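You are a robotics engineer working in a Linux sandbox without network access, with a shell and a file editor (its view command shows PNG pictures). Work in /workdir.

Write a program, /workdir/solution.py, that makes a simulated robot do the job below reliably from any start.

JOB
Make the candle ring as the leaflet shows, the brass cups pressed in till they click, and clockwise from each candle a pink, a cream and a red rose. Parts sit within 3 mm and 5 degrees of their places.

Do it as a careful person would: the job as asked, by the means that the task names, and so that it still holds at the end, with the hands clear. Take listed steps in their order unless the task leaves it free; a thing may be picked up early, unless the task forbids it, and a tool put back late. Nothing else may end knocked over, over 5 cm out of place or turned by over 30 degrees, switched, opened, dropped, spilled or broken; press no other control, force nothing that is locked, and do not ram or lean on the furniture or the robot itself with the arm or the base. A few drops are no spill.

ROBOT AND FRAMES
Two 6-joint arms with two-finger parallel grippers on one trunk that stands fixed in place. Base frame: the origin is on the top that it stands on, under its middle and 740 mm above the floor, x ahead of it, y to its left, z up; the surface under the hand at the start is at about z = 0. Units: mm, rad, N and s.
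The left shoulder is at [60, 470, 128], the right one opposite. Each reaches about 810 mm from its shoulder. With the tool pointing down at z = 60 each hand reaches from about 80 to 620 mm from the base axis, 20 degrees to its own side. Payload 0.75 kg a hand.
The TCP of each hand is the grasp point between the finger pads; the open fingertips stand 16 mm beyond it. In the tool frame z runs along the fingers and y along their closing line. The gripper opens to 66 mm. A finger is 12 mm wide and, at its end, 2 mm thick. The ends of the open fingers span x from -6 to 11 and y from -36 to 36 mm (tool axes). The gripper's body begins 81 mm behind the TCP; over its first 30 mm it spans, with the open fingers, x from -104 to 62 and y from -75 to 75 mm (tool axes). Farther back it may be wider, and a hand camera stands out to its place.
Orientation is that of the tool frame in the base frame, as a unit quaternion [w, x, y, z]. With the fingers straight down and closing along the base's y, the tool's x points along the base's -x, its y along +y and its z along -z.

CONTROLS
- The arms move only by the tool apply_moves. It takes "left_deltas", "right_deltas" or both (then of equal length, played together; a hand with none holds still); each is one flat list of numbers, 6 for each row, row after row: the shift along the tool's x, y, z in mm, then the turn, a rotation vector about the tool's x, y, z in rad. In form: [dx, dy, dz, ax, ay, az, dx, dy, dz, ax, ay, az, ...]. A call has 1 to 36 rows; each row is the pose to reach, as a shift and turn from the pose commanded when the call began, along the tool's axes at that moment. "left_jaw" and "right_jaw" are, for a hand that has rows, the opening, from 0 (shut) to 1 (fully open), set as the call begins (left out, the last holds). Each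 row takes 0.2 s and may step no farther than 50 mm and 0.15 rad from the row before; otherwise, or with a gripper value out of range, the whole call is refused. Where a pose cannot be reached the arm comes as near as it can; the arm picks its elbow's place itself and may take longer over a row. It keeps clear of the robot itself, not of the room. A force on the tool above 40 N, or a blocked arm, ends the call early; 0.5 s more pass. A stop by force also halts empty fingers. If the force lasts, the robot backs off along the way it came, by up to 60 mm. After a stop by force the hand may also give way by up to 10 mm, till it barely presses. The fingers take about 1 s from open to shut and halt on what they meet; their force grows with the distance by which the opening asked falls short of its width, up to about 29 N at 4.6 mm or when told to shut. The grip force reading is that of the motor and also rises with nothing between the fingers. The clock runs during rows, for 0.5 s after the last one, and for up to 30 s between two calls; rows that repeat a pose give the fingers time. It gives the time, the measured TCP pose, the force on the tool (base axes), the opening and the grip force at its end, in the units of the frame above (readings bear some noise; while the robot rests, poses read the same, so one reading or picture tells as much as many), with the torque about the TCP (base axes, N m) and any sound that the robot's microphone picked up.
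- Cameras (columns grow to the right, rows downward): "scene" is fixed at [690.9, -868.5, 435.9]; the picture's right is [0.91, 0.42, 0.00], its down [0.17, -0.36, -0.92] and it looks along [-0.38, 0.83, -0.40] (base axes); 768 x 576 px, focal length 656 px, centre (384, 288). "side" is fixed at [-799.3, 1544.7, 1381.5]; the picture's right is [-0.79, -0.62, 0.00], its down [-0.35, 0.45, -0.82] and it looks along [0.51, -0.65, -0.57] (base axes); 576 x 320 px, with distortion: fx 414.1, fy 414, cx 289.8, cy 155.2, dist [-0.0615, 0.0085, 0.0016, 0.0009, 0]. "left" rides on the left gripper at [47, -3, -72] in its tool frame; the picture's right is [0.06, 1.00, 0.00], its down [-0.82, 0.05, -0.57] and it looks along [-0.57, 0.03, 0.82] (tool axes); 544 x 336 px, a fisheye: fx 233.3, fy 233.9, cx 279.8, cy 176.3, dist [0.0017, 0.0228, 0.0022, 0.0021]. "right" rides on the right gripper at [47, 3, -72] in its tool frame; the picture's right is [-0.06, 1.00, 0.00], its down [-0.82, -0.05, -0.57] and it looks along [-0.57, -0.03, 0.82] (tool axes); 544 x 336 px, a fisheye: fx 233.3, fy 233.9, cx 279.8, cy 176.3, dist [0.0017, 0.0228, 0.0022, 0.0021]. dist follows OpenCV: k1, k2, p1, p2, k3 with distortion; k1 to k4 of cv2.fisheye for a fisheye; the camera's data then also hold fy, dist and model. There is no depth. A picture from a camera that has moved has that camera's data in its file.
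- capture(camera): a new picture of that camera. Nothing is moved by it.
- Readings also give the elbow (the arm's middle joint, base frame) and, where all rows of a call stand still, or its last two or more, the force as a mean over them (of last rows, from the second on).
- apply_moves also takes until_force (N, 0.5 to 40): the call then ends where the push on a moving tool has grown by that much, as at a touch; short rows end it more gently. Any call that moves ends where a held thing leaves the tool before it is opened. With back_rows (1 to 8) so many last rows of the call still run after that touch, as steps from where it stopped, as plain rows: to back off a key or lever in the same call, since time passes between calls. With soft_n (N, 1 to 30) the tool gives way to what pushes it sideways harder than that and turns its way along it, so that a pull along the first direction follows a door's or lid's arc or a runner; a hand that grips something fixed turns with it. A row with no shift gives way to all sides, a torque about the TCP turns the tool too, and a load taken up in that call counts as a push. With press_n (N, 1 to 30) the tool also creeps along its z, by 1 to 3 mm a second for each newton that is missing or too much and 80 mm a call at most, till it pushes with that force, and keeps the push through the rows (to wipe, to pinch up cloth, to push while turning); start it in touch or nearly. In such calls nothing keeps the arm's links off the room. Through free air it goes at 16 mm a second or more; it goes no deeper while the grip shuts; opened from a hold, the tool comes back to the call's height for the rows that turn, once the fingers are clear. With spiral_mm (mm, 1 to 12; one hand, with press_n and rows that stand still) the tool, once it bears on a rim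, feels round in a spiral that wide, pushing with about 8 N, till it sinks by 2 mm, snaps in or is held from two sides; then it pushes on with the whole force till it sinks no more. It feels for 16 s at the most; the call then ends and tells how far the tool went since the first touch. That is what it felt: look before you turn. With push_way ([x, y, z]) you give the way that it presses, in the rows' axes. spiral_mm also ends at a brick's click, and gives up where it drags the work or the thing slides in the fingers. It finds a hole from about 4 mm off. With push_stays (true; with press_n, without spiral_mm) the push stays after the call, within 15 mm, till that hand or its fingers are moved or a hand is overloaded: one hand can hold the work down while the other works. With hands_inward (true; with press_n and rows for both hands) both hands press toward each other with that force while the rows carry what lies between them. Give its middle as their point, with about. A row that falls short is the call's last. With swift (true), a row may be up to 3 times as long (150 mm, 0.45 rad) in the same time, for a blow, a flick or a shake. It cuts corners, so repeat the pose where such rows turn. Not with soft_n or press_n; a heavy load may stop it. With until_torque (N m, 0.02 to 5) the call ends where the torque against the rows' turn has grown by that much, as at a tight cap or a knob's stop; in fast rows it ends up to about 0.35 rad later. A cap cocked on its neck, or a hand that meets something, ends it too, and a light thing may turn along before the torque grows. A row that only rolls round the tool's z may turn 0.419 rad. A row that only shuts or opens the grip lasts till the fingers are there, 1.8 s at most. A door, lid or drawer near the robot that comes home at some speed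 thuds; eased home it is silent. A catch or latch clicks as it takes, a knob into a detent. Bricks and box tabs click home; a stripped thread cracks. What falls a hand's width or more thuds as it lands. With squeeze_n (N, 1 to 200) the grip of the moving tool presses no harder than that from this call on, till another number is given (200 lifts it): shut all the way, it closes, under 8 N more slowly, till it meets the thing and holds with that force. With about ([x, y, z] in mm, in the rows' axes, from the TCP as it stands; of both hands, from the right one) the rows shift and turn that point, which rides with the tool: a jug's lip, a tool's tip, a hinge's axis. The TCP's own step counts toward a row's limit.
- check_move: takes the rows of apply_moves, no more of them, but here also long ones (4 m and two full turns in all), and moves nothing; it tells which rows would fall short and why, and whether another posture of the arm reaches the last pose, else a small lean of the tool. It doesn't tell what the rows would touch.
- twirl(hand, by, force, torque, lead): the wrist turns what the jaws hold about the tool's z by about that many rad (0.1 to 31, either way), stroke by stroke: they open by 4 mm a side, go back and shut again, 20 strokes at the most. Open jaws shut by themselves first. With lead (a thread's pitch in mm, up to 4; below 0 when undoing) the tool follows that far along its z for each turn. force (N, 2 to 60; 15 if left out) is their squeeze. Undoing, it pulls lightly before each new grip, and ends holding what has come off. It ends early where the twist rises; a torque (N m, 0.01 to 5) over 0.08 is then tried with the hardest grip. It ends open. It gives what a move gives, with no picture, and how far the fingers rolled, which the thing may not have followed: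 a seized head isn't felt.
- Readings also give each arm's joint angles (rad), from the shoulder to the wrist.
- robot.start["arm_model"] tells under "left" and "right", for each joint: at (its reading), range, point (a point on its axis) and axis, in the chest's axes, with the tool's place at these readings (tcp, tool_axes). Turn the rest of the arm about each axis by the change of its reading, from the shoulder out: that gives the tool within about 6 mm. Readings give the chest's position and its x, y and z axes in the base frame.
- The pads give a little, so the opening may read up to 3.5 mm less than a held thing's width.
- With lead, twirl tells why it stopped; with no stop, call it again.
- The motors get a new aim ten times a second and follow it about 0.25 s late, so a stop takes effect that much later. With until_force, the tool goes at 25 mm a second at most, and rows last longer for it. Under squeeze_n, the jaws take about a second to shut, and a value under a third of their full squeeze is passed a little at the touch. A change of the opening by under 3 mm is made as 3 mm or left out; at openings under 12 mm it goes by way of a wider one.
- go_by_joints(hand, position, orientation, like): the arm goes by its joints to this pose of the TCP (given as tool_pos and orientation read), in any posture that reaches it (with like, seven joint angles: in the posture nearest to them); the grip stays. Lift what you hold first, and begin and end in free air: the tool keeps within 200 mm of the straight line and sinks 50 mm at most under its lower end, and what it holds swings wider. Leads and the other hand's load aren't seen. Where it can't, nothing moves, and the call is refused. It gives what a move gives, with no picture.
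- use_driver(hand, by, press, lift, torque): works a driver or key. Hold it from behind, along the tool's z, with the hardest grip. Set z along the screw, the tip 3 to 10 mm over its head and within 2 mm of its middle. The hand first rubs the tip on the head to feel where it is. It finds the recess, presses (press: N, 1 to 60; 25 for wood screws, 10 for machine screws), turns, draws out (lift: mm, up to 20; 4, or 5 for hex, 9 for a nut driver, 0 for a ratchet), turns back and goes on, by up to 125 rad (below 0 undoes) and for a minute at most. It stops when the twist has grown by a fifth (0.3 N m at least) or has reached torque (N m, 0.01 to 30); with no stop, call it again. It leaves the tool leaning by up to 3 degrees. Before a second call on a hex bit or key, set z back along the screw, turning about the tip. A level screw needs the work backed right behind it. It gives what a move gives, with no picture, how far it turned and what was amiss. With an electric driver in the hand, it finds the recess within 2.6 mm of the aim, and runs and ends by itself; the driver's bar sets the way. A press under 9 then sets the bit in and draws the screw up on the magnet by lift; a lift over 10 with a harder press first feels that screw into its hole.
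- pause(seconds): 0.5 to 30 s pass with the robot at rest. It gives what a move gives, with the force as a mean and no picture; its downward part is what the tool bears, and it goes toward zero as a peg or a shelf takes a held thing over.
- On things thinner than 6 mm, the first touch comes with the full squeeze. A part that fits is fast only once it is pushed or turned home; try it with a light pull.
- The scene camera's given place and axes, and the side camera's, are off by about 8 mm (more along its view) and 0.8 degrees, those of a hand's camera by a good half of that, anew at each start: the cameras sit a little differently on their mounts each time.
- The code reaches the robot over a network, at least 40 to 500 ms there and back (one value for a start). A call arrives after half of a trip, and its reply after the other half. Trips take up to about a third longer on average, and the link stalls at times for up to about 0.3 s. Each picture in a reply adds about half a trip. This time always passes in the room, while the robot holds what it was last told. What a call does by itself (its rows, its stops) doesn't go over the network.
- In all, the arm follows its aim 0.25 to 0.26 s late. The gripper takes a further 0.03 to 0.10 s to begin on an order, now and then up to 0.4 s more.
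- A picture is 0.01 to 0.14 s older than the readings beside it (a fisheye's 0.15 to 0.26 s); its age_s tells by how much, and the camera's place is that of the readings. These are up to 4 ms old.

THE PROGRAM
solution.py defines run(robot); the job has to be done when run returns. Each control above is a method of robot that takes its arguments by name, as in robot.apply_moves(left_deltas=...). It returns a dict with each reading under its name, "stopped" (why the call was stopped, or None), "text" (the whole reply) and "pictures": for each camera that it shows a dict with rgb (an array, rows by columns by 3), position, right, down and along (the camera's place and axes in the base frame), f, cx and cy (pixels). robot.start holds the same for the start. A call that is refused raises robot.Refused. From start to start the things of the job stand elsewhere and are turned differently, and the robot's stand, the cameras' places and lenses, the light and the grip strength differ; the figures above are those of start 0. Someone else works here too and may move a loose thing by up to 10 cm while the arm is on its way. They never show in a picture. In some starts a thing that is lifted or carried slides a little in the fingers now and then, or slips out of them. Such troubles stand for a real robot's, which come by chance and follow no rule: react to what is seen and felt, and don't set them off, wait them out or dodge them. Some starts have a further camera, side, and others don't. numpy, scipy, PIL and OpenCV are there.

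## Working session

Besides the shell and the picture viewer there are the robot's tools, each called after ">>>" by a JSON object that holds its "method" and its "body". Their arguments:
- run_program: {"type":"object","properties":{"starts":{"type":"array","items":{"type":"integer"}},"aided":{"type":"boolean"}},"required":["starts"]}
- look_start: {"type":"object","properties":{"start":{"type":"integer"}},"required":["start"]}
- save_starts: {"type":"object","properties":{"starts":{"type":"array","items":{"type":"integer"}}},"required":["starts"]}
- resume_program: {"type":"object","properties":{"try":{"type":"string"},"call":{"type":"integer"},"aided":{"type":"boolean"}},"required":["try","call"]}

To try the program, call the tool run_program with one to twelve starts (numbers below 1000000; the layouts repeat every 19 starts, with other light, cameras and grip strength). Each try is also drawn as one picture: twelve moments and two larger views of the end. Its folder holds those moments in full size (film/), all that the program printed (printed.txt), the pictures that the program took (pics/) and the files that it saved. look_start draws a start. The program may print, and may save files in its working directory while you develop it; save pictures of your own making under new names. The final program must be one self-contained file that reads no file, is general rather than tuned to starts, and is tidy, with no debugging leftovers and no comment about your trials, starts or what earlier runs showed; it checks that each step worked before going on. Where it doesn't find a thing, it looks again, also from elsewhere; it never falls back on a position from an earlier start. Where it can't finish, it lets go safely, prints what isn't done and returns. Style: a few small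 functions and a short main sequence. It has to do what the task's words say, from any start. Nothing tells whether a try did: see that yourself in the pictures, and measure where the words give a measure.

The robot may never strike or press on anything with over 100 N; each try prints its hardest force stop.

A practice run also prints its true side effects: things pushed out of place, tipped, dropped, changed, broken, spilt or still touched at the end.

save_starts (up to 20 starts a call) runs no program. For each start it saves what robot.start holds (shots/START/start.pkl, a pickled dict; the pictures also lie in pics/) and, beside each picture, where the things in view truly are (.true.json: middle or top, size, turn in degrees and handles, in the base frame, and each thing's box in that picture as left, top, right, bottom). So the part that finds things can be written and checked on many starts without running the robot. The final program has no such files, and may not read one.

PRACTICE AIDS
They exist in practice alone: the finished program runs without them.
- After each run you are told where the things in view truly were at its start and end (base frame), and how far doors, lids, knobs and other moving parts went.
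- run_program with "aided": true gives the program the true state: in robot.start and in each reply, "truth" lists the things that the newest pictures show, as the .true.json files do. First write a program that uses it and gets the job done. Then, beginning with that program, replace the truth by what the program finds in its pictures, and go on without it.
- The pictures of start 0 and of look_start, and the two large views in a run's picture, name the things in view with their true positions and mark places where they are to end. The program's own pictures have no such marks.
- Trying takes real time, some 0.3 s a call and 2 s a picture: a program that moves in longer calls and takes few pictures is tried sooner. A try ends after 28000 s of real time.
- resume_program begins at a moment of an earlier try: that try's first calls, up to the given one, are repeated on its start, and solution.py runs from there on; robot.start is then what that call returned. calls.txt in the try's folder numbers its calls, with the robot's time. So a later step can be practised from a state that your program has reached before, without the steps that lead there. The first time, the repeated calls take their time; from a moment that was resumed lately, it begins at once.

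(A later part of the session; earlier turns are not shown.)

```bash
cd /workdir/dev; cat m2_ring.py m3_fit.py m3z_kinds.py
```

```text
HOLE_CIRCLE, RING_TOP = 95.0, 36.0
SURVEY = [(340, 460, 220, -1.9, -.3), (320, 410, 280, -2.7, -.5), (230, 480, 250, -1.7, -.6), (300, 160, 260, -2.2, .3),
          (170, 50, 250, -1.9, -.2), (320, 40, 190, -1.2, .1), (400, 0, 200, -1.0, .45), (250, 110, 260, -1.2, .1),
          (330, 120, 230, -.7, -.1), (190, 90, 220, -.5, -.4), (200, 70, 220, .7, -.3), (390, 420, 300, .8, -.1)]


def hole_at(ring, k):
    """Hole k of a ring (x, y, turn), counted clockwise from a cup's hole."""
    a = ring[2] - np.asarray(k) * np.pi / 6
    return np.stack([ring[0] + HOLE_CIRCLE * np.cos(a), ring[1] + HOLE_CIRCLE * np.sin(a), RING_TOP + 0 * a], -1)


def mossness(rgb):
    r, g, b = np.moveaxis(rgb.astype(np.float32), -1, 0)
    return ramp((g - b) / (g + b + 12), .2, .4) * ramp((g - r) / (g + r + 12), 0, .05)


def annulus(inner, outer):
    n = int(outer) + 1
    d = np.hypot(*np.mgrid[-n:n + 1, -n:n + 1])
    kernel = ((d >= inner) & (d <= outer)).astype(np.float32)
    return kernel / kernel.sum()


def spots_in_moss(view, centre, half):
    points = grid(centre, half, 1.0, RING_TOP)
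    moss = view.sample(mossness(view.rgb), points)
    score = cv2.filter2D(moss, -1, annulus(10, 14)) - cv2.filter2D(moss, -1, annulus(0, 7))
    return points[(score > .6) & (score == ndimage.maximum_filter(score, 15))]


def rim_centre(view, p):
    """Middle of the hole's rim near p, or None."""
    green = view.rgb[..., 1].astype(np.float32) - view.rgb[..., 2]
    a = np.arange(40) * np.pi / 20
    spokes, radii = np.c_[np.cos(a), np.sin(a), 0 * a], np.arange(4.5, 11.3, .1)
    terms = np.c_[spokes[:, :2], np.ones(40), np.cos(2 * a), np.sin(2 * a)]
    for _ in range(3):
        S = view.sample(green, p + spokes[:, None] * radii[None, :, None])
        low, ends = np.median(S[:, :10]), S[:, -14:].mean(1)
        contrast = np.median(ends) - low
        seen = ends > low + .45 * contrast
        if contrast < 10 or seen.sum() < 20:
            return None
        edge = radii[0] + .1 * (1 - ramp(S, low + .25 * contrast, low + .75 * contrast)).sum(1)
        weight = seen * 1.0
        for _ in range(4):
            fit = np.linalg.lstsq(terms * weight[:, None], edge * weight, rcond=None)[0]
            miss = edge - terms @ fit
            weight = seen / np.sqrt(1 + (miss / .3) ** 2)
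        p = p + [fit[0], fit[1], 0]
    return p if (seen & (abs(miss) < .6)).sum() >= 32 and 6.5 < fit[2] < 9.5 else None


def sight_empty_ring(view):
    """Rough ring pose and the hole middles that one picture shows."""
    holes = [rim_centre(view, p) for p in spots_in_moss(view, (350, 0), 300)]
    holes = np.array([p for p in holes if p is not None])
    if len(holes) < 5:
        return None
    fit = least_squares(lambda c: norm(holes[:, :2] - c, axis=1) - HOLE_CIRCLE, holes[:, :2].mean(0), loss="cauchy", f_scale=3)
    holes = holes[abs(fit.fun) < 9]
    rim = holes[:, None] + np.array([[6, 0, 0], [0, 6, 0], [-6, 0, 0], [0, -6, 0]])
    dark = view.sample(view.rgb, rim)[..., 0].mean(1) < 1.1 * view.sample(view.rgb, 2 * rim - holes[:, None])[..., 0].mean(1)
    if len(holes) < 5 or not dark.any():
        return None
    angles = np.arctan2(*(holes[:, :2] - fit.x).T[::-1])
    return np.r_[fit.x, np.angle(np.exp(3j * angles[dark]).sum()) / 3], holes


def calibrate(views):
    """Fit both arms' errors and the ring's pose to the holes seen; returns the ring's pose."""
    sights = [(view, *found) for view in views if (found := sight_empty_ring(view))]
    ring = np.median([rough for _, rough, _ in sights], axis=0)
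    ring[2] = np.angle(sum(np.exp(3j * rough[2]) for _, rough, _ in sights)) / 3
    marks = []
    for view, rough, holes in sights:
        rough[2] += np.round((ring[2] - rough[2]) * 1.5 / np.pi) * np.pi / 1.5
        numbers = norm(holes[:, None] - hole_at(rough, np.arange(12)), axis=2).argmin(1)
        marks.append((view, numbers, view.pixels(holes)))
    arms, n = list({view.arm.side: view.arm for view in views}.values()), len(ERROR_SPREAD)

    def misses(x):
        for arm, scaled in zip(arms, x[3:].reshape(-1, n)):
            arm.error = scaled * ERROR_SPREAD
        for view, _, _ in marks:
            view.arm.locate(view, view.arm.error)
        off = np.concatenate([(view.pixels(hole_at(ring + x[:3] * [1, 1, .01], k)) - uv).ravel() for view, k, uv in marks])
        return np.r_[off / .25 / (1 + off ** 2) ** .25, x[3:]]

    x = least_squares(misses, np.zeros(3 + n * len(arms)), method="lm").x
    print("calibration", len(marks), np.sqrt(np.mean(misses(x)[:-len(x) + 3] ** 2)) * .25)
    for view in views:
        view.arm.locate(view, view.arm.error)
    return ring + x[:3] * [1, 1, .01]


def park(arm):
    arm.swing(arm.joints_for(tool([300, 440 * SIDE[arm.side], 270])))


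def survey(arm):
    views, s = [], SIDE[arm.side]
    for x, y, z, azimuth, tilt in SURVEY:
        arm.swing(arm.joints_for(tool([x, y * s, z], azimuth * s, tilt)))
        views.append(arm.look())
    park(arm)
    return views


def turned(*profile):
    """Surface points of a body of revolution about z, from (z, radius) pairs."""
    return np.concatenate([heading(np.arange(32) * np.pi / 16) * r + EZ * z for z, r in profile])


def outline(eye, points, spacing=1.5):
    """Points along the outline of a convex body seen from eye, and their outward normals."""
    d = points - eye
    w = unit(d.mean(0))
    u = unit(np.cross(w, [.3, .5, .1]))
    flat = d @ np.c_[u, np.cross(w, u)] * (norm(d.mean(0)) / (d @ w))[:, None]
    a = cv2.convexHull(flat.astype(np.float32), returnPoints=False)[:, 0]
    b = np.roll(a, -1)
    ends = np.r_[0, np.cumsum(norm(flat[b] - flat[a], axis=1))]
    at = np.interp(np.arange(0, ends[-1], spacing), ends, np.arange(len(ends)))
    a, b = a[at.astype(int)], b[at.astype(int)]
    normals = np.cross(d[b], d[a])
    return points[a] + (points[b] - points[a]) * (at % 1)[:, None], normals / (norm(normals, axis=1)[:, None] + 1e-9)


def find_edges(view, maps, points, normals, reach, either_way):
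    """Along each normal: where the first map falls, how clearly, and whether the second lets it be seen."""
    step = max(.25, reach / 16)
    width = max(3, int(max(1.5, norm(points[0] - view.T[:3, 3]) / 130) / step))
    s = np.arange(-int(reach / step) - width, int(reach / step) + width + 1) * step
    values, seen = np.moveaxis(view.sample(maps, points[:, None] + normals[:, None] * s[None, :, None]), -1, 0).copy()
    fall = cv2.filter2D(values, -1, np.r_[np.ones(width), 0, -np.ones(width)][None] / width)
    seen = cv2.erode(seen, np.ones((1, 2 * width + 1)))
    fall, s = (seen * (abs(fall) if either_way else fall))[:, width:-width], s[width:-width]
    best = (fall * np.exp(-(s / reach) ** 2)).argmax(1)
    near = (abs(s - s[best][:, None]) < width * step) * np.maximum(fall, 0) ** 2
    return (near * s).sum(1) / (near.sum(1) + 1e-9), ramp(fall.max(1), .2, .6), seen[:, seen.shape[1] // 2]


def fit_outline(views, pieces, T, spread, reaches=(8, 5, 3, 2, 1.5, 1.5)):
    """Move a body's pose T till its outlines lie on the pictures' edges; spread is how far it may be off.

    Also gives, for each picture and piece, the share of the outline that agrees and the share that is in sight.
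    """
    start, hold = T, np.diag(1 / np.square(spread))
    maps = {(view, name): view.maps(name, "scene") for view in views for name in {piece[0] for piece in pieces}}
    for reach in reaches:
        marks = []
        for view in views:
            for name, points, rough in pieces:
                X, N = outline(view.T[:3, 3], carry(T, points))
                edges = find_edges(view, maps[view, name], X, N, reach + rough, name == "light")
                x, n = carry(inv(T), X), N @ T[:3, :3]
                marks.append(np.c_[n, np.cross(x, n), np.transpose(edges), np.hypot(rough, norm(X - view.T[:3, 3], axis=1) / 400)])
        J, (shift, clear, seen, noise) = np.concatenate(marks)[:, :6], np.concatenate(marks)[:, 6:].T
        step = np.zeros(6)
        for _ in range(6):
            weight = clear / noise ** 2 / 8 / (1 + ((shift - J @ step) / (noise + reach / 6)) ** 2) ** 2
            step = np.linalg.solve((J.T * weight) @ J + hold, (J.T * weight) @ shift + hold @ delta(T, start))
        T = T @ motion(step)
    agree = clear * (abs(shift - J @ step) < np.minimum(2.5 * noise, 3))
    shares = [part.mean(0) for part in np.split(np.c_[agree, seen], np.cumsum([len(m) for m in marks])[:-1])]
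    return T, *np.transpose(shares).reshape(2, len(views), -1)


def rose(name, colour, step):
    head = turned((-40, 15), (-30, 18), (-16, 19), (-8, 16), (-3, 11), (0, 5))
    return Record(name=name + " rose", colour=colour, step=step, length=42, radius=20.5, spike=42,
                           pieces=[(colour, head, 1.5), ("green", turned((8, 3), (41, 2.4), (42, 1.7)), 0)])


# A part's frame has its origin in the middle of the body's base; its z points down when the part is in place.
LEAF = np.array([[34, 0, -4], [28, 3.8, -4], [21.5, 4.8, -4], [16.7, 3, -4], [16.7, -9, -4], [24.5, -11.4, -4], [29.6, -7, -4]]) * [1, -1, 1]
CUP = Record(name="cup", colour="brass", step=0, length=28, radius=13, spike=22,
                      pieces=[("brass", turned((-28, 13), (0, 13)), 0), ("brass", turned((0, 3.5), (18, 3.5), (22, 2)), 0)])
COLLAR = Record(name="collar", colour="leaf", step=0, length=16, radius=16.5, spike=0,
                         pieces=[("not leaf", turned((-16, 14)), 0), ("not leaf", turned((0, 14)), 0), ("leaf", turned((-16, 16.5), (0, 16.5)), 0)]
                         + [("leaf", LEAF @ rot(EZ * k * np.pi / 4), .8) for k in range(8)])
CANDLE = Record(name="candle", colour="light", step=0, length=110, radius=10, spike=0,
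                         pieces=[("light", turned((-110, 1.5), (-100, 10), (0, 10)), 0)])
RED, CREAM, PINK = rose("red", "rosy", 3), rose("cream", "cream", 2), rose("pink", "rosy", 1)
```

```bash
cd /workdir/dev; cat m4_room.py m5_see.py
```

```text
def hand_balls(gap):
    """The gripper as balls (x, y, z, radius) in the tool frame."""
    balls = []
    for z, wide, thick in [(15, 4.5, 1), (11, 5, 2), (6, 5.5, 3.5), (0, 7, 5), (-10, 10, 7.5), (-22, 13, 10), (-40, 15, 13), (-58, 10, 13)]:
        balls += [(2.5 + x * wide, s * (gap / 2 + thick), z, thick) for x in (-1, 0, 1) for s in (-1, 1)]
    balls += [(2, y, -84, 19) for y in range(-60, 61, 20)]
    balls += [(x, y, z, 20) for x, z in [(-68, -122), (-98, -112), (-88, -140), (-30, -112)] for y in (-9, 9)]
    return np.array(balls + [(52, 0, -82, 13), (33, 0, -90, 13), (-8, 0, -120, 30), (0, 0, -160, 36), (0, 0, -200, 38)], float)


def arm_balls(arm, joints, gap):
    """Balls round the hand, its load and the arm's links, for each set of joint angles."""
    hand, t = np.r_[hand_balls(gap), arm.load], np.linspace(0, 1, 8)[1:-1, None]
    balls = []
    for q in joints:
        _, _, (base, elbow, wrist) = chain(arm.side, q)
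        links = np.r_[base + (elbow - base) * t[3:], [elbow], elbow + (wrist - elbow) * t]
        balls.append(np.r_[np.c_[carry(arm.true_pose(q), hand[:, :3]), hand[:, 3]], np.c_[links, np.full(len(links), 36)]])
    return np.array(balls)


def solid(T, low, high, radius=0, half=(0, 0), hollow=0):
    """A box, cylinder or ring that reaches from low to high along the z of T."""
    return inv(T @ motion([0, 0, (low + high) / 2, 0, 0, 0])), (*half, (high - low) / 2, hollow, radius)


def clearance(balls, solids):
    """Distance of each ball from the nearest solid."""
    nearest = np.full(balls.shape[:-1], 999.0)
    for frame, (hx, hy, hz, hollow, radius) in solids:
        p = abs(carry(frame, balls[..., :3]))
        across = abs(np.hypot(np.maximum(p[..., 0] - hx, 0), np.maximum(p[..., 1] - hy, 0)) - hollow) - radius
        up = p[..., 2] - hz
        nearest = np.minimum(nearest, np.where((across > 0) & (up > 0), np.hypot(across, up), np.maximum(across, up)))
    return nearest - balls[..., 3]


def room_to_move(arm, joints, gap, solids):
    """Least distance of the arm from the solids and from the other arm, for each set of joint angles."""
    balls = arm_balls(arm, joints, gap)
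    other = arm_balls(arm.other, [arm.other.joints()], arm.other.gap())[0]
    apart = cdist(balls.reshape(-1, 4)[:, :3], other[:, :3]) - other[:, 3]
    return np.minimum(clearance(balls, solids), apart.min(1).reshape(balls.shape[:2]) - balls[..., 3]).min(1)


def travel(arm, T, solids, jaw=None):
    """Go to the pose T by a way that touches nothing."""
    start, end = arm.joints(), arm.joints_for(T)
    gap = max(arm.gap(), jaw or 0)
    ends = room_to_move(arm, [start, end], gap, solids)
    random = np.random.default_rng(0)

    def least_room(stops):
        path = np.concatenate([np.linspace(a, b, int(abs(b - a).max() / .06) + 3) for a, b in zip([start, *stops], stops)])
        wanted = np.minimum(ends[0] + 20 * norm(path - start, axis=1), ends[1] + 20 * norm(path - end, axis=1)) - 2
        return (room_to_move(arm, path, gap, solids) - np.minimum(wanted, 20)).min()

    ways = [[end]]
    for k in range(80):
        lift = np.array([0, -1, .3, 0, 0, 0]) * (.1 + k * .008)
        shares = [(.5,), (0, 1), (0,), (1,)][k % 4]
        vias = [start + (end - start) * s + lift + random.normal(size=6) * k * .004 for s in shares]
        ways.append([*np.clip(vias, JOINT_LOW, JOINT_HIGH), end])
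    rooms = []
    for stops in ways:
        rooms.append(least_room(stops))
        if rooms[-1] >= 0:
            break
    if len(rooms) > 30: print("   travel", arm.side, ends, len(rooms), max(rooms))
    return arm.swing(*ways[np.argmax(rooms)], jaw=jaw)


def balance(arm, views):
    """Learn a camera's colour cast and exposure from the table, and where its open fingers stand."""
    pictures = np.array([view.rgb for view in views if view.arm is arm])
    table = pictures[:, :200:4, 60:480:4].reshape(-1, 3).astype(float)
    fair = table[(table.min(1) > 50) & (table.max(1) < 250)]
    arm.tint, arm.level = np.median(fair / fair[:, 1:2], axis=0), np.percentile(table[:, 1], 75)
    arm.trust = .25 if arm.level > 250 else 1.0
    dark = np.sort(pictures[..., 1], axis=0)[-2] < .7 * arm.level
    arm.fingers = cv2.dilate(dark.astype(np.float32), np.ones((5, 5)))


def vote(views, names, points, hidden_by=None):
    """For each name and point, the share of the views that show that thing there."""
    flat = points.reshape(-1, 3).astype(np.float32)
    sums = np.zeros((len(flat), len(names) + 1), np.float32)
    for view in views:
        distance = cdist(flat, view.T[None, :3, 3]).astype(np.float32)
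        near = np.flatnonzero(distance < 560)
        if len(near):
            seen = view.maps("scene") * (view.maps("not " + hidden_by) if hidden_by else 1) * view.arm.trust
            shown = view.sample(np.dstack([view.maps(*names) * seen, seen]), flat[near])
            sums[near] += shown * ramp(distance[near], 620, 200) ** 2
    return (sums[:, :-1] / (sums[:, -1:] + .1)).T.reshape(len(names), *points.shape[:-1])


def lattice(low, high, step):
    return np.stack(np.meshgrid(*[np.arange(a, b + 1e-3, step) for a, b in zip(low, high)], indexing="ij"), -1)


def ball_mean(volume, step, inner, outer):
    n = int(outer / step)
    d = norm(lattice([-n] * 3, [n] * 3, 1), axis=-1) * step
    kernel = ((d >= inner) & (d <= outer)).astype(np.float32)
    return fftconvolve(np.pad(volume, n, "edge"), kernel / kernel.sum(), "valid")


def peaks(score, least, apart):
    found = np.argwhere((score > least) & (score == ndimage.maximum_filter(score, apart)))
    return sorted(map(tuple, found), key=lambda at: -score[at])


def best_views(views, p, count=6):
    """The nearest pictures that show the point."""
    def worth(view):
        return view.sample(view.maps("scene"), p + turned((0, 25))).mean() * view.arm.trust / norm(view.T[:3, 3] - p)

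    near = sorted(views, key=lambda view: norm(view.T[:3, 3] - p))[:24]
    return sorted(near, key=worth, reverse=True)[:count]


def fit_part(views, kind, guesses, spread):
    """The best of the guessed poses, fitted to the pictures, with how well it agrees."""
    parts = []
    for guess in guesses:
        T, agree, seen = fit_outline(views, kind.pieces, guess, spread)
        sunk = -min(carry(T, points)[:, 2].min() for _, points, _ in kind.pieces)
        score = (agree.sum(0) / (seen.sum(0) + .3))[:2].mean() - .05 * max(sunk - 3, 0)
        parts.append(Record(kind=kind, T=T, score=score - .15 * (T[2, 2] > .8)))
        if parts[-1].score > .7:
            break
    return max(parts, key=lambda part: part.score)


def spike_directions(views, kind, centre):
    """The likeliest ways in which the stem or spike stands out from a part's body."""
    colour = kind.pieces[1][0]
    thin = vote(views, [colour], lattice(centre - 66, centre + 66, 3), kind.colour if kind.colour != colour else None)[0] ** 2
    thin = ndimage.gaussian_filter(thin, .7) - ndimage.gaussian_filter(thin, 2.5)
    up = np.linspace(-1, 1, 1500)
    ways = heading(np.arange(1500) * 2.39996) * np.sqrt(1 - up ** 2)[:, None] + EZ * up[:, None]
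    line = ways[:, None] * (kind.length / 2 + np.linspace(.15, .9, 10) * kind.spike)[:, None]
    score = ndimage.map_coordinates(thin, (line.T + 66) / 3, order=1).mean(0) * (1 - .6 * np.maximum(up, 0)) + .03 * (up < -.99)
    score[line[:, -1, 2] + centre[2] < -2] = -1
    for _ in range(3):
        way = ways[score.argmax()]
        score[ways @ way > .85] = -1
        yield way


def kind_by_colour(views, centre):
    r, g, b = sum(view.sample(view.rgb, centre + turned((-5, 8), (5, 8))).mean(0) / view.arm.tint for view in views)
    return RED if r > 3 * g else PINK if b > g else CUP if b < .6 * g else CREAM


def find_spiked(views, kinds, points, volume):
    """Roses or cups: round blobs of their colour, each with its stem or spike."""
    size, z = max(kinds[0].radius, 15), points[..., 2]
    blob = (ball_mean(volume, 5, 0, size - 3) - ball_mean(volume, 5, size + 3, size + 10)) * (z > kinds[0].radius - 4) * (z < 80)
    for at in peaks(blob, .25, 7)[:12]:
        centre = points[at]
        near = best_views(views, centre)
        if (kind := kind_by_colour(near, centre)) in kinds:
            guesses = (along(centre + way * kind.length / 2, way) for way in spike_directions(near, kind, centre))
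            part = fit_part(near, kind, guesses, [8, 8, 8, .3, .3, .01])
            part.score += blob[at]
            yield part


def find_collars(views, points, volume):
    kernel = np.pad(annulus(3.4, 5.4), 3) - np.pad(annulus(0, 2), 6) / 2 - annulus(7.4, 8.5) / 2
    score = ndimage.convolve(volume, kernel[..., None], mode="nearest") * (points[..., 2] >= 0) * (points[..., 2] < 50)
    for at in peaks(score, .3, 11)[:6]:
        near, a = best_views(views, points[at]), np.arange(96) * np.pi / 48
        tips = vote(near, ["leaf"], points[at] + np.array([[[27]], [[29]], [[31]]]) * heading(a))[0]
        turn = np.angle((tips * np.exp(8j * a)).sum()) / 8
        guesses = [along(points[at] + up * EZ * -4, -up * EZ, heading(turn + up * .07)) for up in (1, -1)]
        part = fit_part(near, COLLAR, guesses, [6, 6, 6, .1, .1, .1])
        part.score += score[at]
        yield part


def find_candles(views, block):
    """Candles that stand in the block."""
    points = carry(block, lattice((-BLOCK[0], -BLOCK[1], BLOCK[2]), BLOCK, 1.0)[:, :, 0])
    wood = vote(views, ["wood"], points)[0]
    score = cv2.filter2D(wood, -1, np.pad(annulus(0, 9), 7) * -1 + annulus(12, 16))
    for at in peaks(score, .25, 41)[:3]:
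        foot = points[at] * [1, 1, 0] + EZ * 6
        part = fit_part(best_views(views, points[at], 8), CANDLE, [along(foot, -EZ)], [3, 3, .3, .01, .01, .01])
        part.score += score[at]
        yield part


def middle(part):
    return carry(part.T, [0, 0, -part.kind.length / 2])


def find_parts(views, low, high, block):
    """All parts between two corners of the table, the surest first."""
    points = lattice((*low, -10), (*high, 100), 5)
    *spiked, leaf = vote(views, ["brass", "rosy", "cream", "leaf"], points)
    found = [part for kinds, volume in zip(([CUP], [RED, PINK], [CREAM]), spiked) for part in find_spiked(views, kinds, points, volume)]
    found += [*find_collars(views, points, leaf), *find_candles(views, block)]
    parts = []
    for part in sorted(found, key=lambda part: -part.score):
        if all(norm(middle(part) - middle(other)) > .8 * (part.kind.radius + other.kind.radius) for other in parts):
            parts.append(part)
    return parts


TABLE = np.array([(-70, -640), (700, 620)])
RACK, BLOCK, LEAFLET = (100, 100, 25), (57, 97, 28), (20, 215, 4)


def find_plate(views, colour, size, beside=()):
    """Where a rectangle of this colour, half length, half width and height lies, away from the given solids."""
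    points = lattice((*TABLE[0], size[2]), (*TABLE[1], size[2]), 3)[:, :, 0]
    image = vote(views, [colour], points)[0] * (clearance(np.insert(points, 3, 10, axis=-1), beside) > 0)
    n = int(np.hypot(*size[:2]) / 3) + 6
    offsets, best = lattice((-n, -n), (n, n), 1) * 3, (-1, None)
    for turn in np.radians(np.arange(-90, 90, 1.5)):
        beyond = (abs(offsets @ rot(EZ * turn)[:2, :2]) - size[:2]).max(-1)
        inside, border = ramp(beyond, 1.5, -1.5), ramp(abs(beyond - 7), 8.5, 5.5)
        score = cv2.filter2D(image, -1, inside / inside.sum() - border / border.sum(), borderType=cv2.BORDER_REPLICATE)
        if score.max() > best[0]:
            best = score.max(), spot(*points.reshape(-1, 3)[score.argmax(), :2], turn)
    return best
```

```bash
cd /workdir/dev; cat x_phys.py x_log.py e12.py ld.py evalsee.py
```

```text
PAD = np.array([2.5, 0, 4.0])
def grasp(F, phi, back=0, pad=PAD):
    R = rot(EY * phi) @ rot(EZ * np.pi) if phi < 0 else rot(-EY * phi)
    return F @ pose(R, [0, 0, 0]) @ pose(np.eye(3), -pad - [0, 0, back])
def vise(F, s, along, back=0, lean=.35):
    z = np.array([0, s * np.cos(lean), -np.sin(lean)]); x = np.array([0, s * np.sin(lean), np.cos(lean)])
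    return F @ pose(np.c_[x, np.cross(z, x), z], [0, 0, along]) @ pose(np.eye(3), -PAD - [0, 0, back + 3])
def jaw(a, mm, **kw):
    a.grip(mm, **kw); r = a.link.last
    print(TAG[0], a.side, 'jaw', mm, '->', a.gap(), r[a.side + '_finger_force'], r['time'])
def snap(*arms):
    for a in arms:
        a.look()
def lying(p, az):
    return tool(p, az, np.pi / 2) @ pose(rot(EZ * np.pi), [0, 0, 0])
def upright(p, az):
    return tool(p, az) @ pose(rot(EZ * np.pi), [0, 0, 0])
def restore(robot, run):
    D = pickle.load(open('/workdir/runs/%s/log.pkl' % run, 'rb'))
    link = Link(robot); link.last = D['start']
    arms = Arm(link, 'left'), Arm(link, 'right'); link.last = robot.start
    for a in arms:
        a.error = D['arms'][a.side]['error']; a.sync()
    arms[0].other, arms[1].other = arms[::-1]
    return D, link, *arms
ROOM = [solid(spot(0, 0), -50, 0, 3000), solid(spot(0, 0), 0, 300, 50), solid(spot(357, -5), 0, 36, 26, hollow=94), solid(spot(401, -270), 0, 116, 10, (4, 68)),
        solid(spot(335, 265), 0, 90, 0, (100, 100)), solid(spot(60, 470), 0, 170, 70), solid(spot(60, -470), 0, 170, 70),
        solid(pose(rot(EY * .55), [540, 190, 0]), 0, 350, 0, (3, 215))]
def go(a, T, jaw=None): return travel(a, T, ROOM, jaw)
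def home(a): go(a, tool([300, 400 * SIDE[a.side], 250]))
SP = np.array([10, 10, 10, .3, .3, .01])
def info(a, what=''):
    r = a.link.last
    print('  ', len(LOG), what, 'F', r[a.side + '_ft_force'], 'gap', a.gap(), r[a.side + '_finger_force'], 'stop', r['stopped'])
def measure(P, views, M, T):
    T, q = fit_outline(views, M, T, SP)
    L = inv(views[0].tool) @ T
    print('  held', L[:3, 3], 'phi %.1f side %.1f' % (np.degrees(np.arctan2(L[0, 2], L[2, 2])), np.degrees(np.arcsin(L[1, 2]))), q.ravel())
    return L
def handover2(P, O, phi0, pad0, phi, M, grip, stem, sq):
    """F: origin at the first grip point; grip = its distance behind the base plane; stem = vise distance before it"""
    s = SIDE[P.side]
    F = tool([230, 40 * s, 185], -2.1 * s, np.pi / 2, np.pi)
    B = F @ motion([0, 0, grip, 0, 0, 0])
    go(P, grasp(F, phi0, 0, pad0))
    go(O, vise(B, s, stem + 10, 75, 0), jaw=66)
    L = measure(P, [P.look(), O.look()], M, B)
    B = P.here() @ L
    a = B[:3, 2]; x = unit(EZ - a * a[2]); B = pose(np.c_[x, np.cross(a, x), a], B[:3, 3])
    go(O, vise(B, s, stem, 40, .8), jaw=22)
    O.line(vise(B, s, stem, 0, .8)); O.settle(vise(B, s, stem, 0, .8), within=1.2); snap(O)
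    jaw(O, 0, squeeze_n=15)
    jaw(P, 62)
    F = B @ motion([0, 0, -grip, 0, 0, 0])
    P.line(grasp(F, phi0, 55)); go(P, grasp(F, phi, 55))
    L = measure(P, [P.look()], M, B)
    P.line(grasp(F, phi)); P.settle(grasp(F, phi), within=1.2)
    L = measure(P, [P.look()], M, B)
    jaw(P, 0, squeeze_n=sq); jaw(O, 30)
    O.line(vise(B, s, stem, 45, .8)); go(O, vise(B, s, stem + 10, 60, 0), jaw=66)
    L = measure(P, [P.look(), O.look()], M, B)
    O.link.call('pause', seconds=8)
    L = measure(P, [P.look(), O.look()], M, B)
    home(O)
    return L
def place_pose(L, tip, p, az):
    """tool pose that stands the held part upright with its tip at p, the fingers leaning toward az"""
    a = L[:3, 2]; x = unit(EZ - a * a[2])
    R = np.c_[[np.cos(az), np.sin(az), 0], np.cross(-EZ, [np.cos(az), np.sin(az), 0]), -EZ] @ np.c_[x, np.cross(a, x), a].T
    return pose(R, p - R @ carry(L, [0, 0, tip]))


import pickle, time as _t
LOG = []
TAG = [None]
_call = Link.call
def _logged(self, name, **kw):
    t = _t.time()
    r = _call(self, name, **kw)
    LOG.append(dict(name=name, args=kw, reply=dict(r), tag=TAG[0], wall=_t.time() - t))
    if r.get('stopped'): print('STOP', len(LOG), TAG[0], r['stopped'])
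    if 'out of reach' in r['text']: print('OOR', len(LOG), TAG[0], [l for l in r['text'].split('\n') if 'out of reach' in l][0][:200])
    s = [l for l in r['text'].split('\n') if 'sound' in l or 'heard' in l]
    if s: print('SOUND', len(LOG), s)
    return r
Link.call = _logged
_look = Arm.look
def _logged_look(self):
    v = _look(self)
    LOG[-1]['gap'] = v.gap
    return v
Arm.look = _logged_look
_init = Arm.__init__
ARMS = {}
def _logged_init(self, link, side):
    _init(self, link, side); ARMS[side] = self
Arm.__init__ = _logged_init
def dump(robot, **extra):
    pickle.dump(dict(log=LOG, start=dict(robot.start), arms={s: dict(error=a.error, mount=a.mount, aim=a.aim) for s, a in ARMS.items()}, **extra), open('log.pkl', 'wb'))
np.set_printoptions(precision=2, suppress=True, linewidth=170)
SCAN = [(460, 420, 200, -1.5, -.4), (380, 440, 220, -1.8, -.4), (240, 450, 200, -1.8, -.4), (180, 160, 190, -2.4, 0), (260, 60, 200, -2.0, -.1),
        (220, 250, 190, -1.0, -.4), (210, 170, 200, .5, -.5), (480, 190, 200, 1.2, -.5), (450, 240, 190, .7, -.3)]
ROOM = [solid(spot(0, 0), -50, 125, 3000), solid(spot(0, 0), 0, 300, 55), solid(spot(60, 470), 0, 170, 70), solid(spot(60, -470), 0, 170, 70),
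        solid(pose(rot(EY * .5), [500, 190, 0]), 0, 350, 0, (3, 300))]
def run(robot):
    link = Link(robot)
    left, right = Arm(link, 'left'), Arm(link, 'right'); left.other, right.other = right, left
    ring = None
    try:
        for a in (left, right):
            a.sync(); home(a)
        views = []
        for a in (left, right):
            s = SIDE[a.side]
            for TAG[0], poses in (('survey', SURVEY[3:-1]), ('scan', SCAN[::-1])):
                for x, y, z, az, tilt in poses:
                    go(a, tool([x, y * s, z], az * s, tilt)); views.append(a.look())
            TAG[0] = 'survey'
            for x, y, z, az, tilt in SURVEY[1:3] + SURVEY[-1:]:
                go(a, tool([x, y * s, z], az * s, tilt)); views.append(a.look())
            home(a)
        ring = calibrate(views); print(ring)
    finally:
        dump(robot, ring=ring)
import pickle, sys, glob, os
sys.path.insert(0,'/workdir/dev')
from sheet import sheet
from plot import plots
for f in sorted(glob.glob('/workdir/dev/m[0-9]*_*.py')): exec(compile(open(f).read(),f,'exec'))
np.set_printoptions(precision=2, suppress=True, linewidth=170)
class FakeLink:
    def __init__(s,last): s.last=last
def load(run):
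    D=pickle.load(open(f'/workdir/runs/{run}/log.pkl','rb'))
    link=FakeLink(D['start']); arms={}
    for s in SIDE:
        arms[s]=a=Arm.__new__(Arm); a.link=link; a.side=s; a.__dict__.update(D['arms'][s])
    D['arm']=arms; V={}
    for i,e in enumerate(D['log']):
        if e['name']=='capture' and e['args']['camera'] in SIDE:
            a=arms[e['args']['camera']]; link.call=lambda *x,**k: e['reply']
            v=a.look(); v.gap=e.get('gap',66); v.i=i; v.tag=e['tag']; V[i]=v
        elif e['name']!='capture' and 'time' in e['reply']: link.last=e['reply']
    D['V']=V
    return D
def aims(D,side):
    """(index, aim rows, reading) for each move of a side"""
    a=D['arm'][side]; a.link.last=D['start']; aim=a.reading(); out=[]
    for i,e in enumerate(D['log']):
        if e['name']=='go_by_joints' and e['args']['hand']==side:
            w,x,y,z=e['args']['orientation']; aim=pose(Rotation.from_quat([x,y,z,w]).as_matrix(),e['args']['position'])
        if e['name']=='apply_moves' and side+'_deltas' in e['args']:
            rows=[aim@motion(d) for d in np.reshape(e['args'][side+'_deltas'],(-1,6))]
            a.link.last=e['reply']; out.append((i,rows,a.reading())); aim=rows[-1]
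            if e['reply']['stopped']: aim=a.reading()
    return out
exec(open('/workdir/dev/x_col.py').read())
import json
STARTS=[1,2,3,4,5,9,10,12,15,16,17,18]
def truth(s):
    T={}
    for f in glob.glob(f'/workdir/shots/{s%19}/pics/*.true.json'):
        for t in json.load(open(f))['things']: T[(t['name'],*t['centre'])]=t
    return list(T.values())
STARTS=list(range(19))
def survey_run(s): return load(os.path.basename(glob.glob(f'/workdir/runs/01[45]_start{s}')[0]))
_survey_run=survey_run
def survey_run(s):
    D=_survey_run(s); ring,E=pickle.load(open('/workdir/dev/recal.pkl','rb'))[s]
    for k,a in D['arm'].items(): a.error=E[k]
    for v in D['V'].values(): v.arm.locate(v,v.arm.error)
    D['ring']=ring
    return D
_survey_run2=survey_run
def survey_run(s):
    D=_survey_run2(s); D['views']=list(D['V'].values())
    for a in D['arm'].values(): balance(a,D['views'])
    T=truth(s); D['off']=np.r_[D['ring'][:2]-[t for t in T if 'ring' in t['name']][0]['centre'][:2],0]; D['truth']=T
    return D
from ld import *
import time
for s in map(int,sys.argv[1:]):
    D=survey_run(s); V=D['views']; t=time.time(); lo,hi=(-70,-640),(700,620)
    F={n:find_plate(V,c,z) for n,c,z in (('rack','white',RACK),('block','wood',BLOCK))}; F['leaflet']=find_plate(V,'white',LEAFLET,[solid(F['rack'][1],0,25,0,(100,100))])
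    print(s,*['%s %.2f (%.0f %.0f %.1f)'%(n,q,T[0,3],T[1,3],np.degrees(np.arctan2(T[1,0],T[0,0]))) for n,(q,T) in F.items()],round(time.time()-t))
    parts=find_parts(V,lo,hi,F['block'][1])
    for k in (CUP,COLLAR,CANDLE,RED,CREAM,PINK):
        o=''
        for p in [p for p in parts if p.kind is k]:
            T=p.T
            if k is CUP: o+=' | %.2f %s %.2f'%(p.score,middle(p).round().astype(int),T[2,2]); continue
            tr=min([t for t in D['truth'] if k.name.split()[-1] in t['name']],key=lambda t:norm(t['centre']+D['off']-T[:3,3]))
            az=np.radians(tr['yaw']+90); ti=np.radians(tr['tilt']); a=np.array([np.sin(ti)*np.cos(az),np.sin(ti)*np.sin(az),-np.cos(ti)])
            e=(T[:3,3] if k.spike else middle(p))-tr['centre']-D['off']
            d=np.degrees(np.arccos(np.clip(a@T[:3,2],-1,1))); o+=' | %.2f'%p.score+(' %.0fmm %.0fd'%(norm(e),d) if norm(e)>6 or d>9 else '')
        print('  ',k.name,o,end='')
    pickle.dump(dict(F=F,parts=[(p.kind.name,p.T,p.score) for p in parts],ring=D['ring'],err={k:a.error for k,a in D['arm'].items()}),open(f'seen/{s}.pkl','wb'))
    print(flush=True)
```

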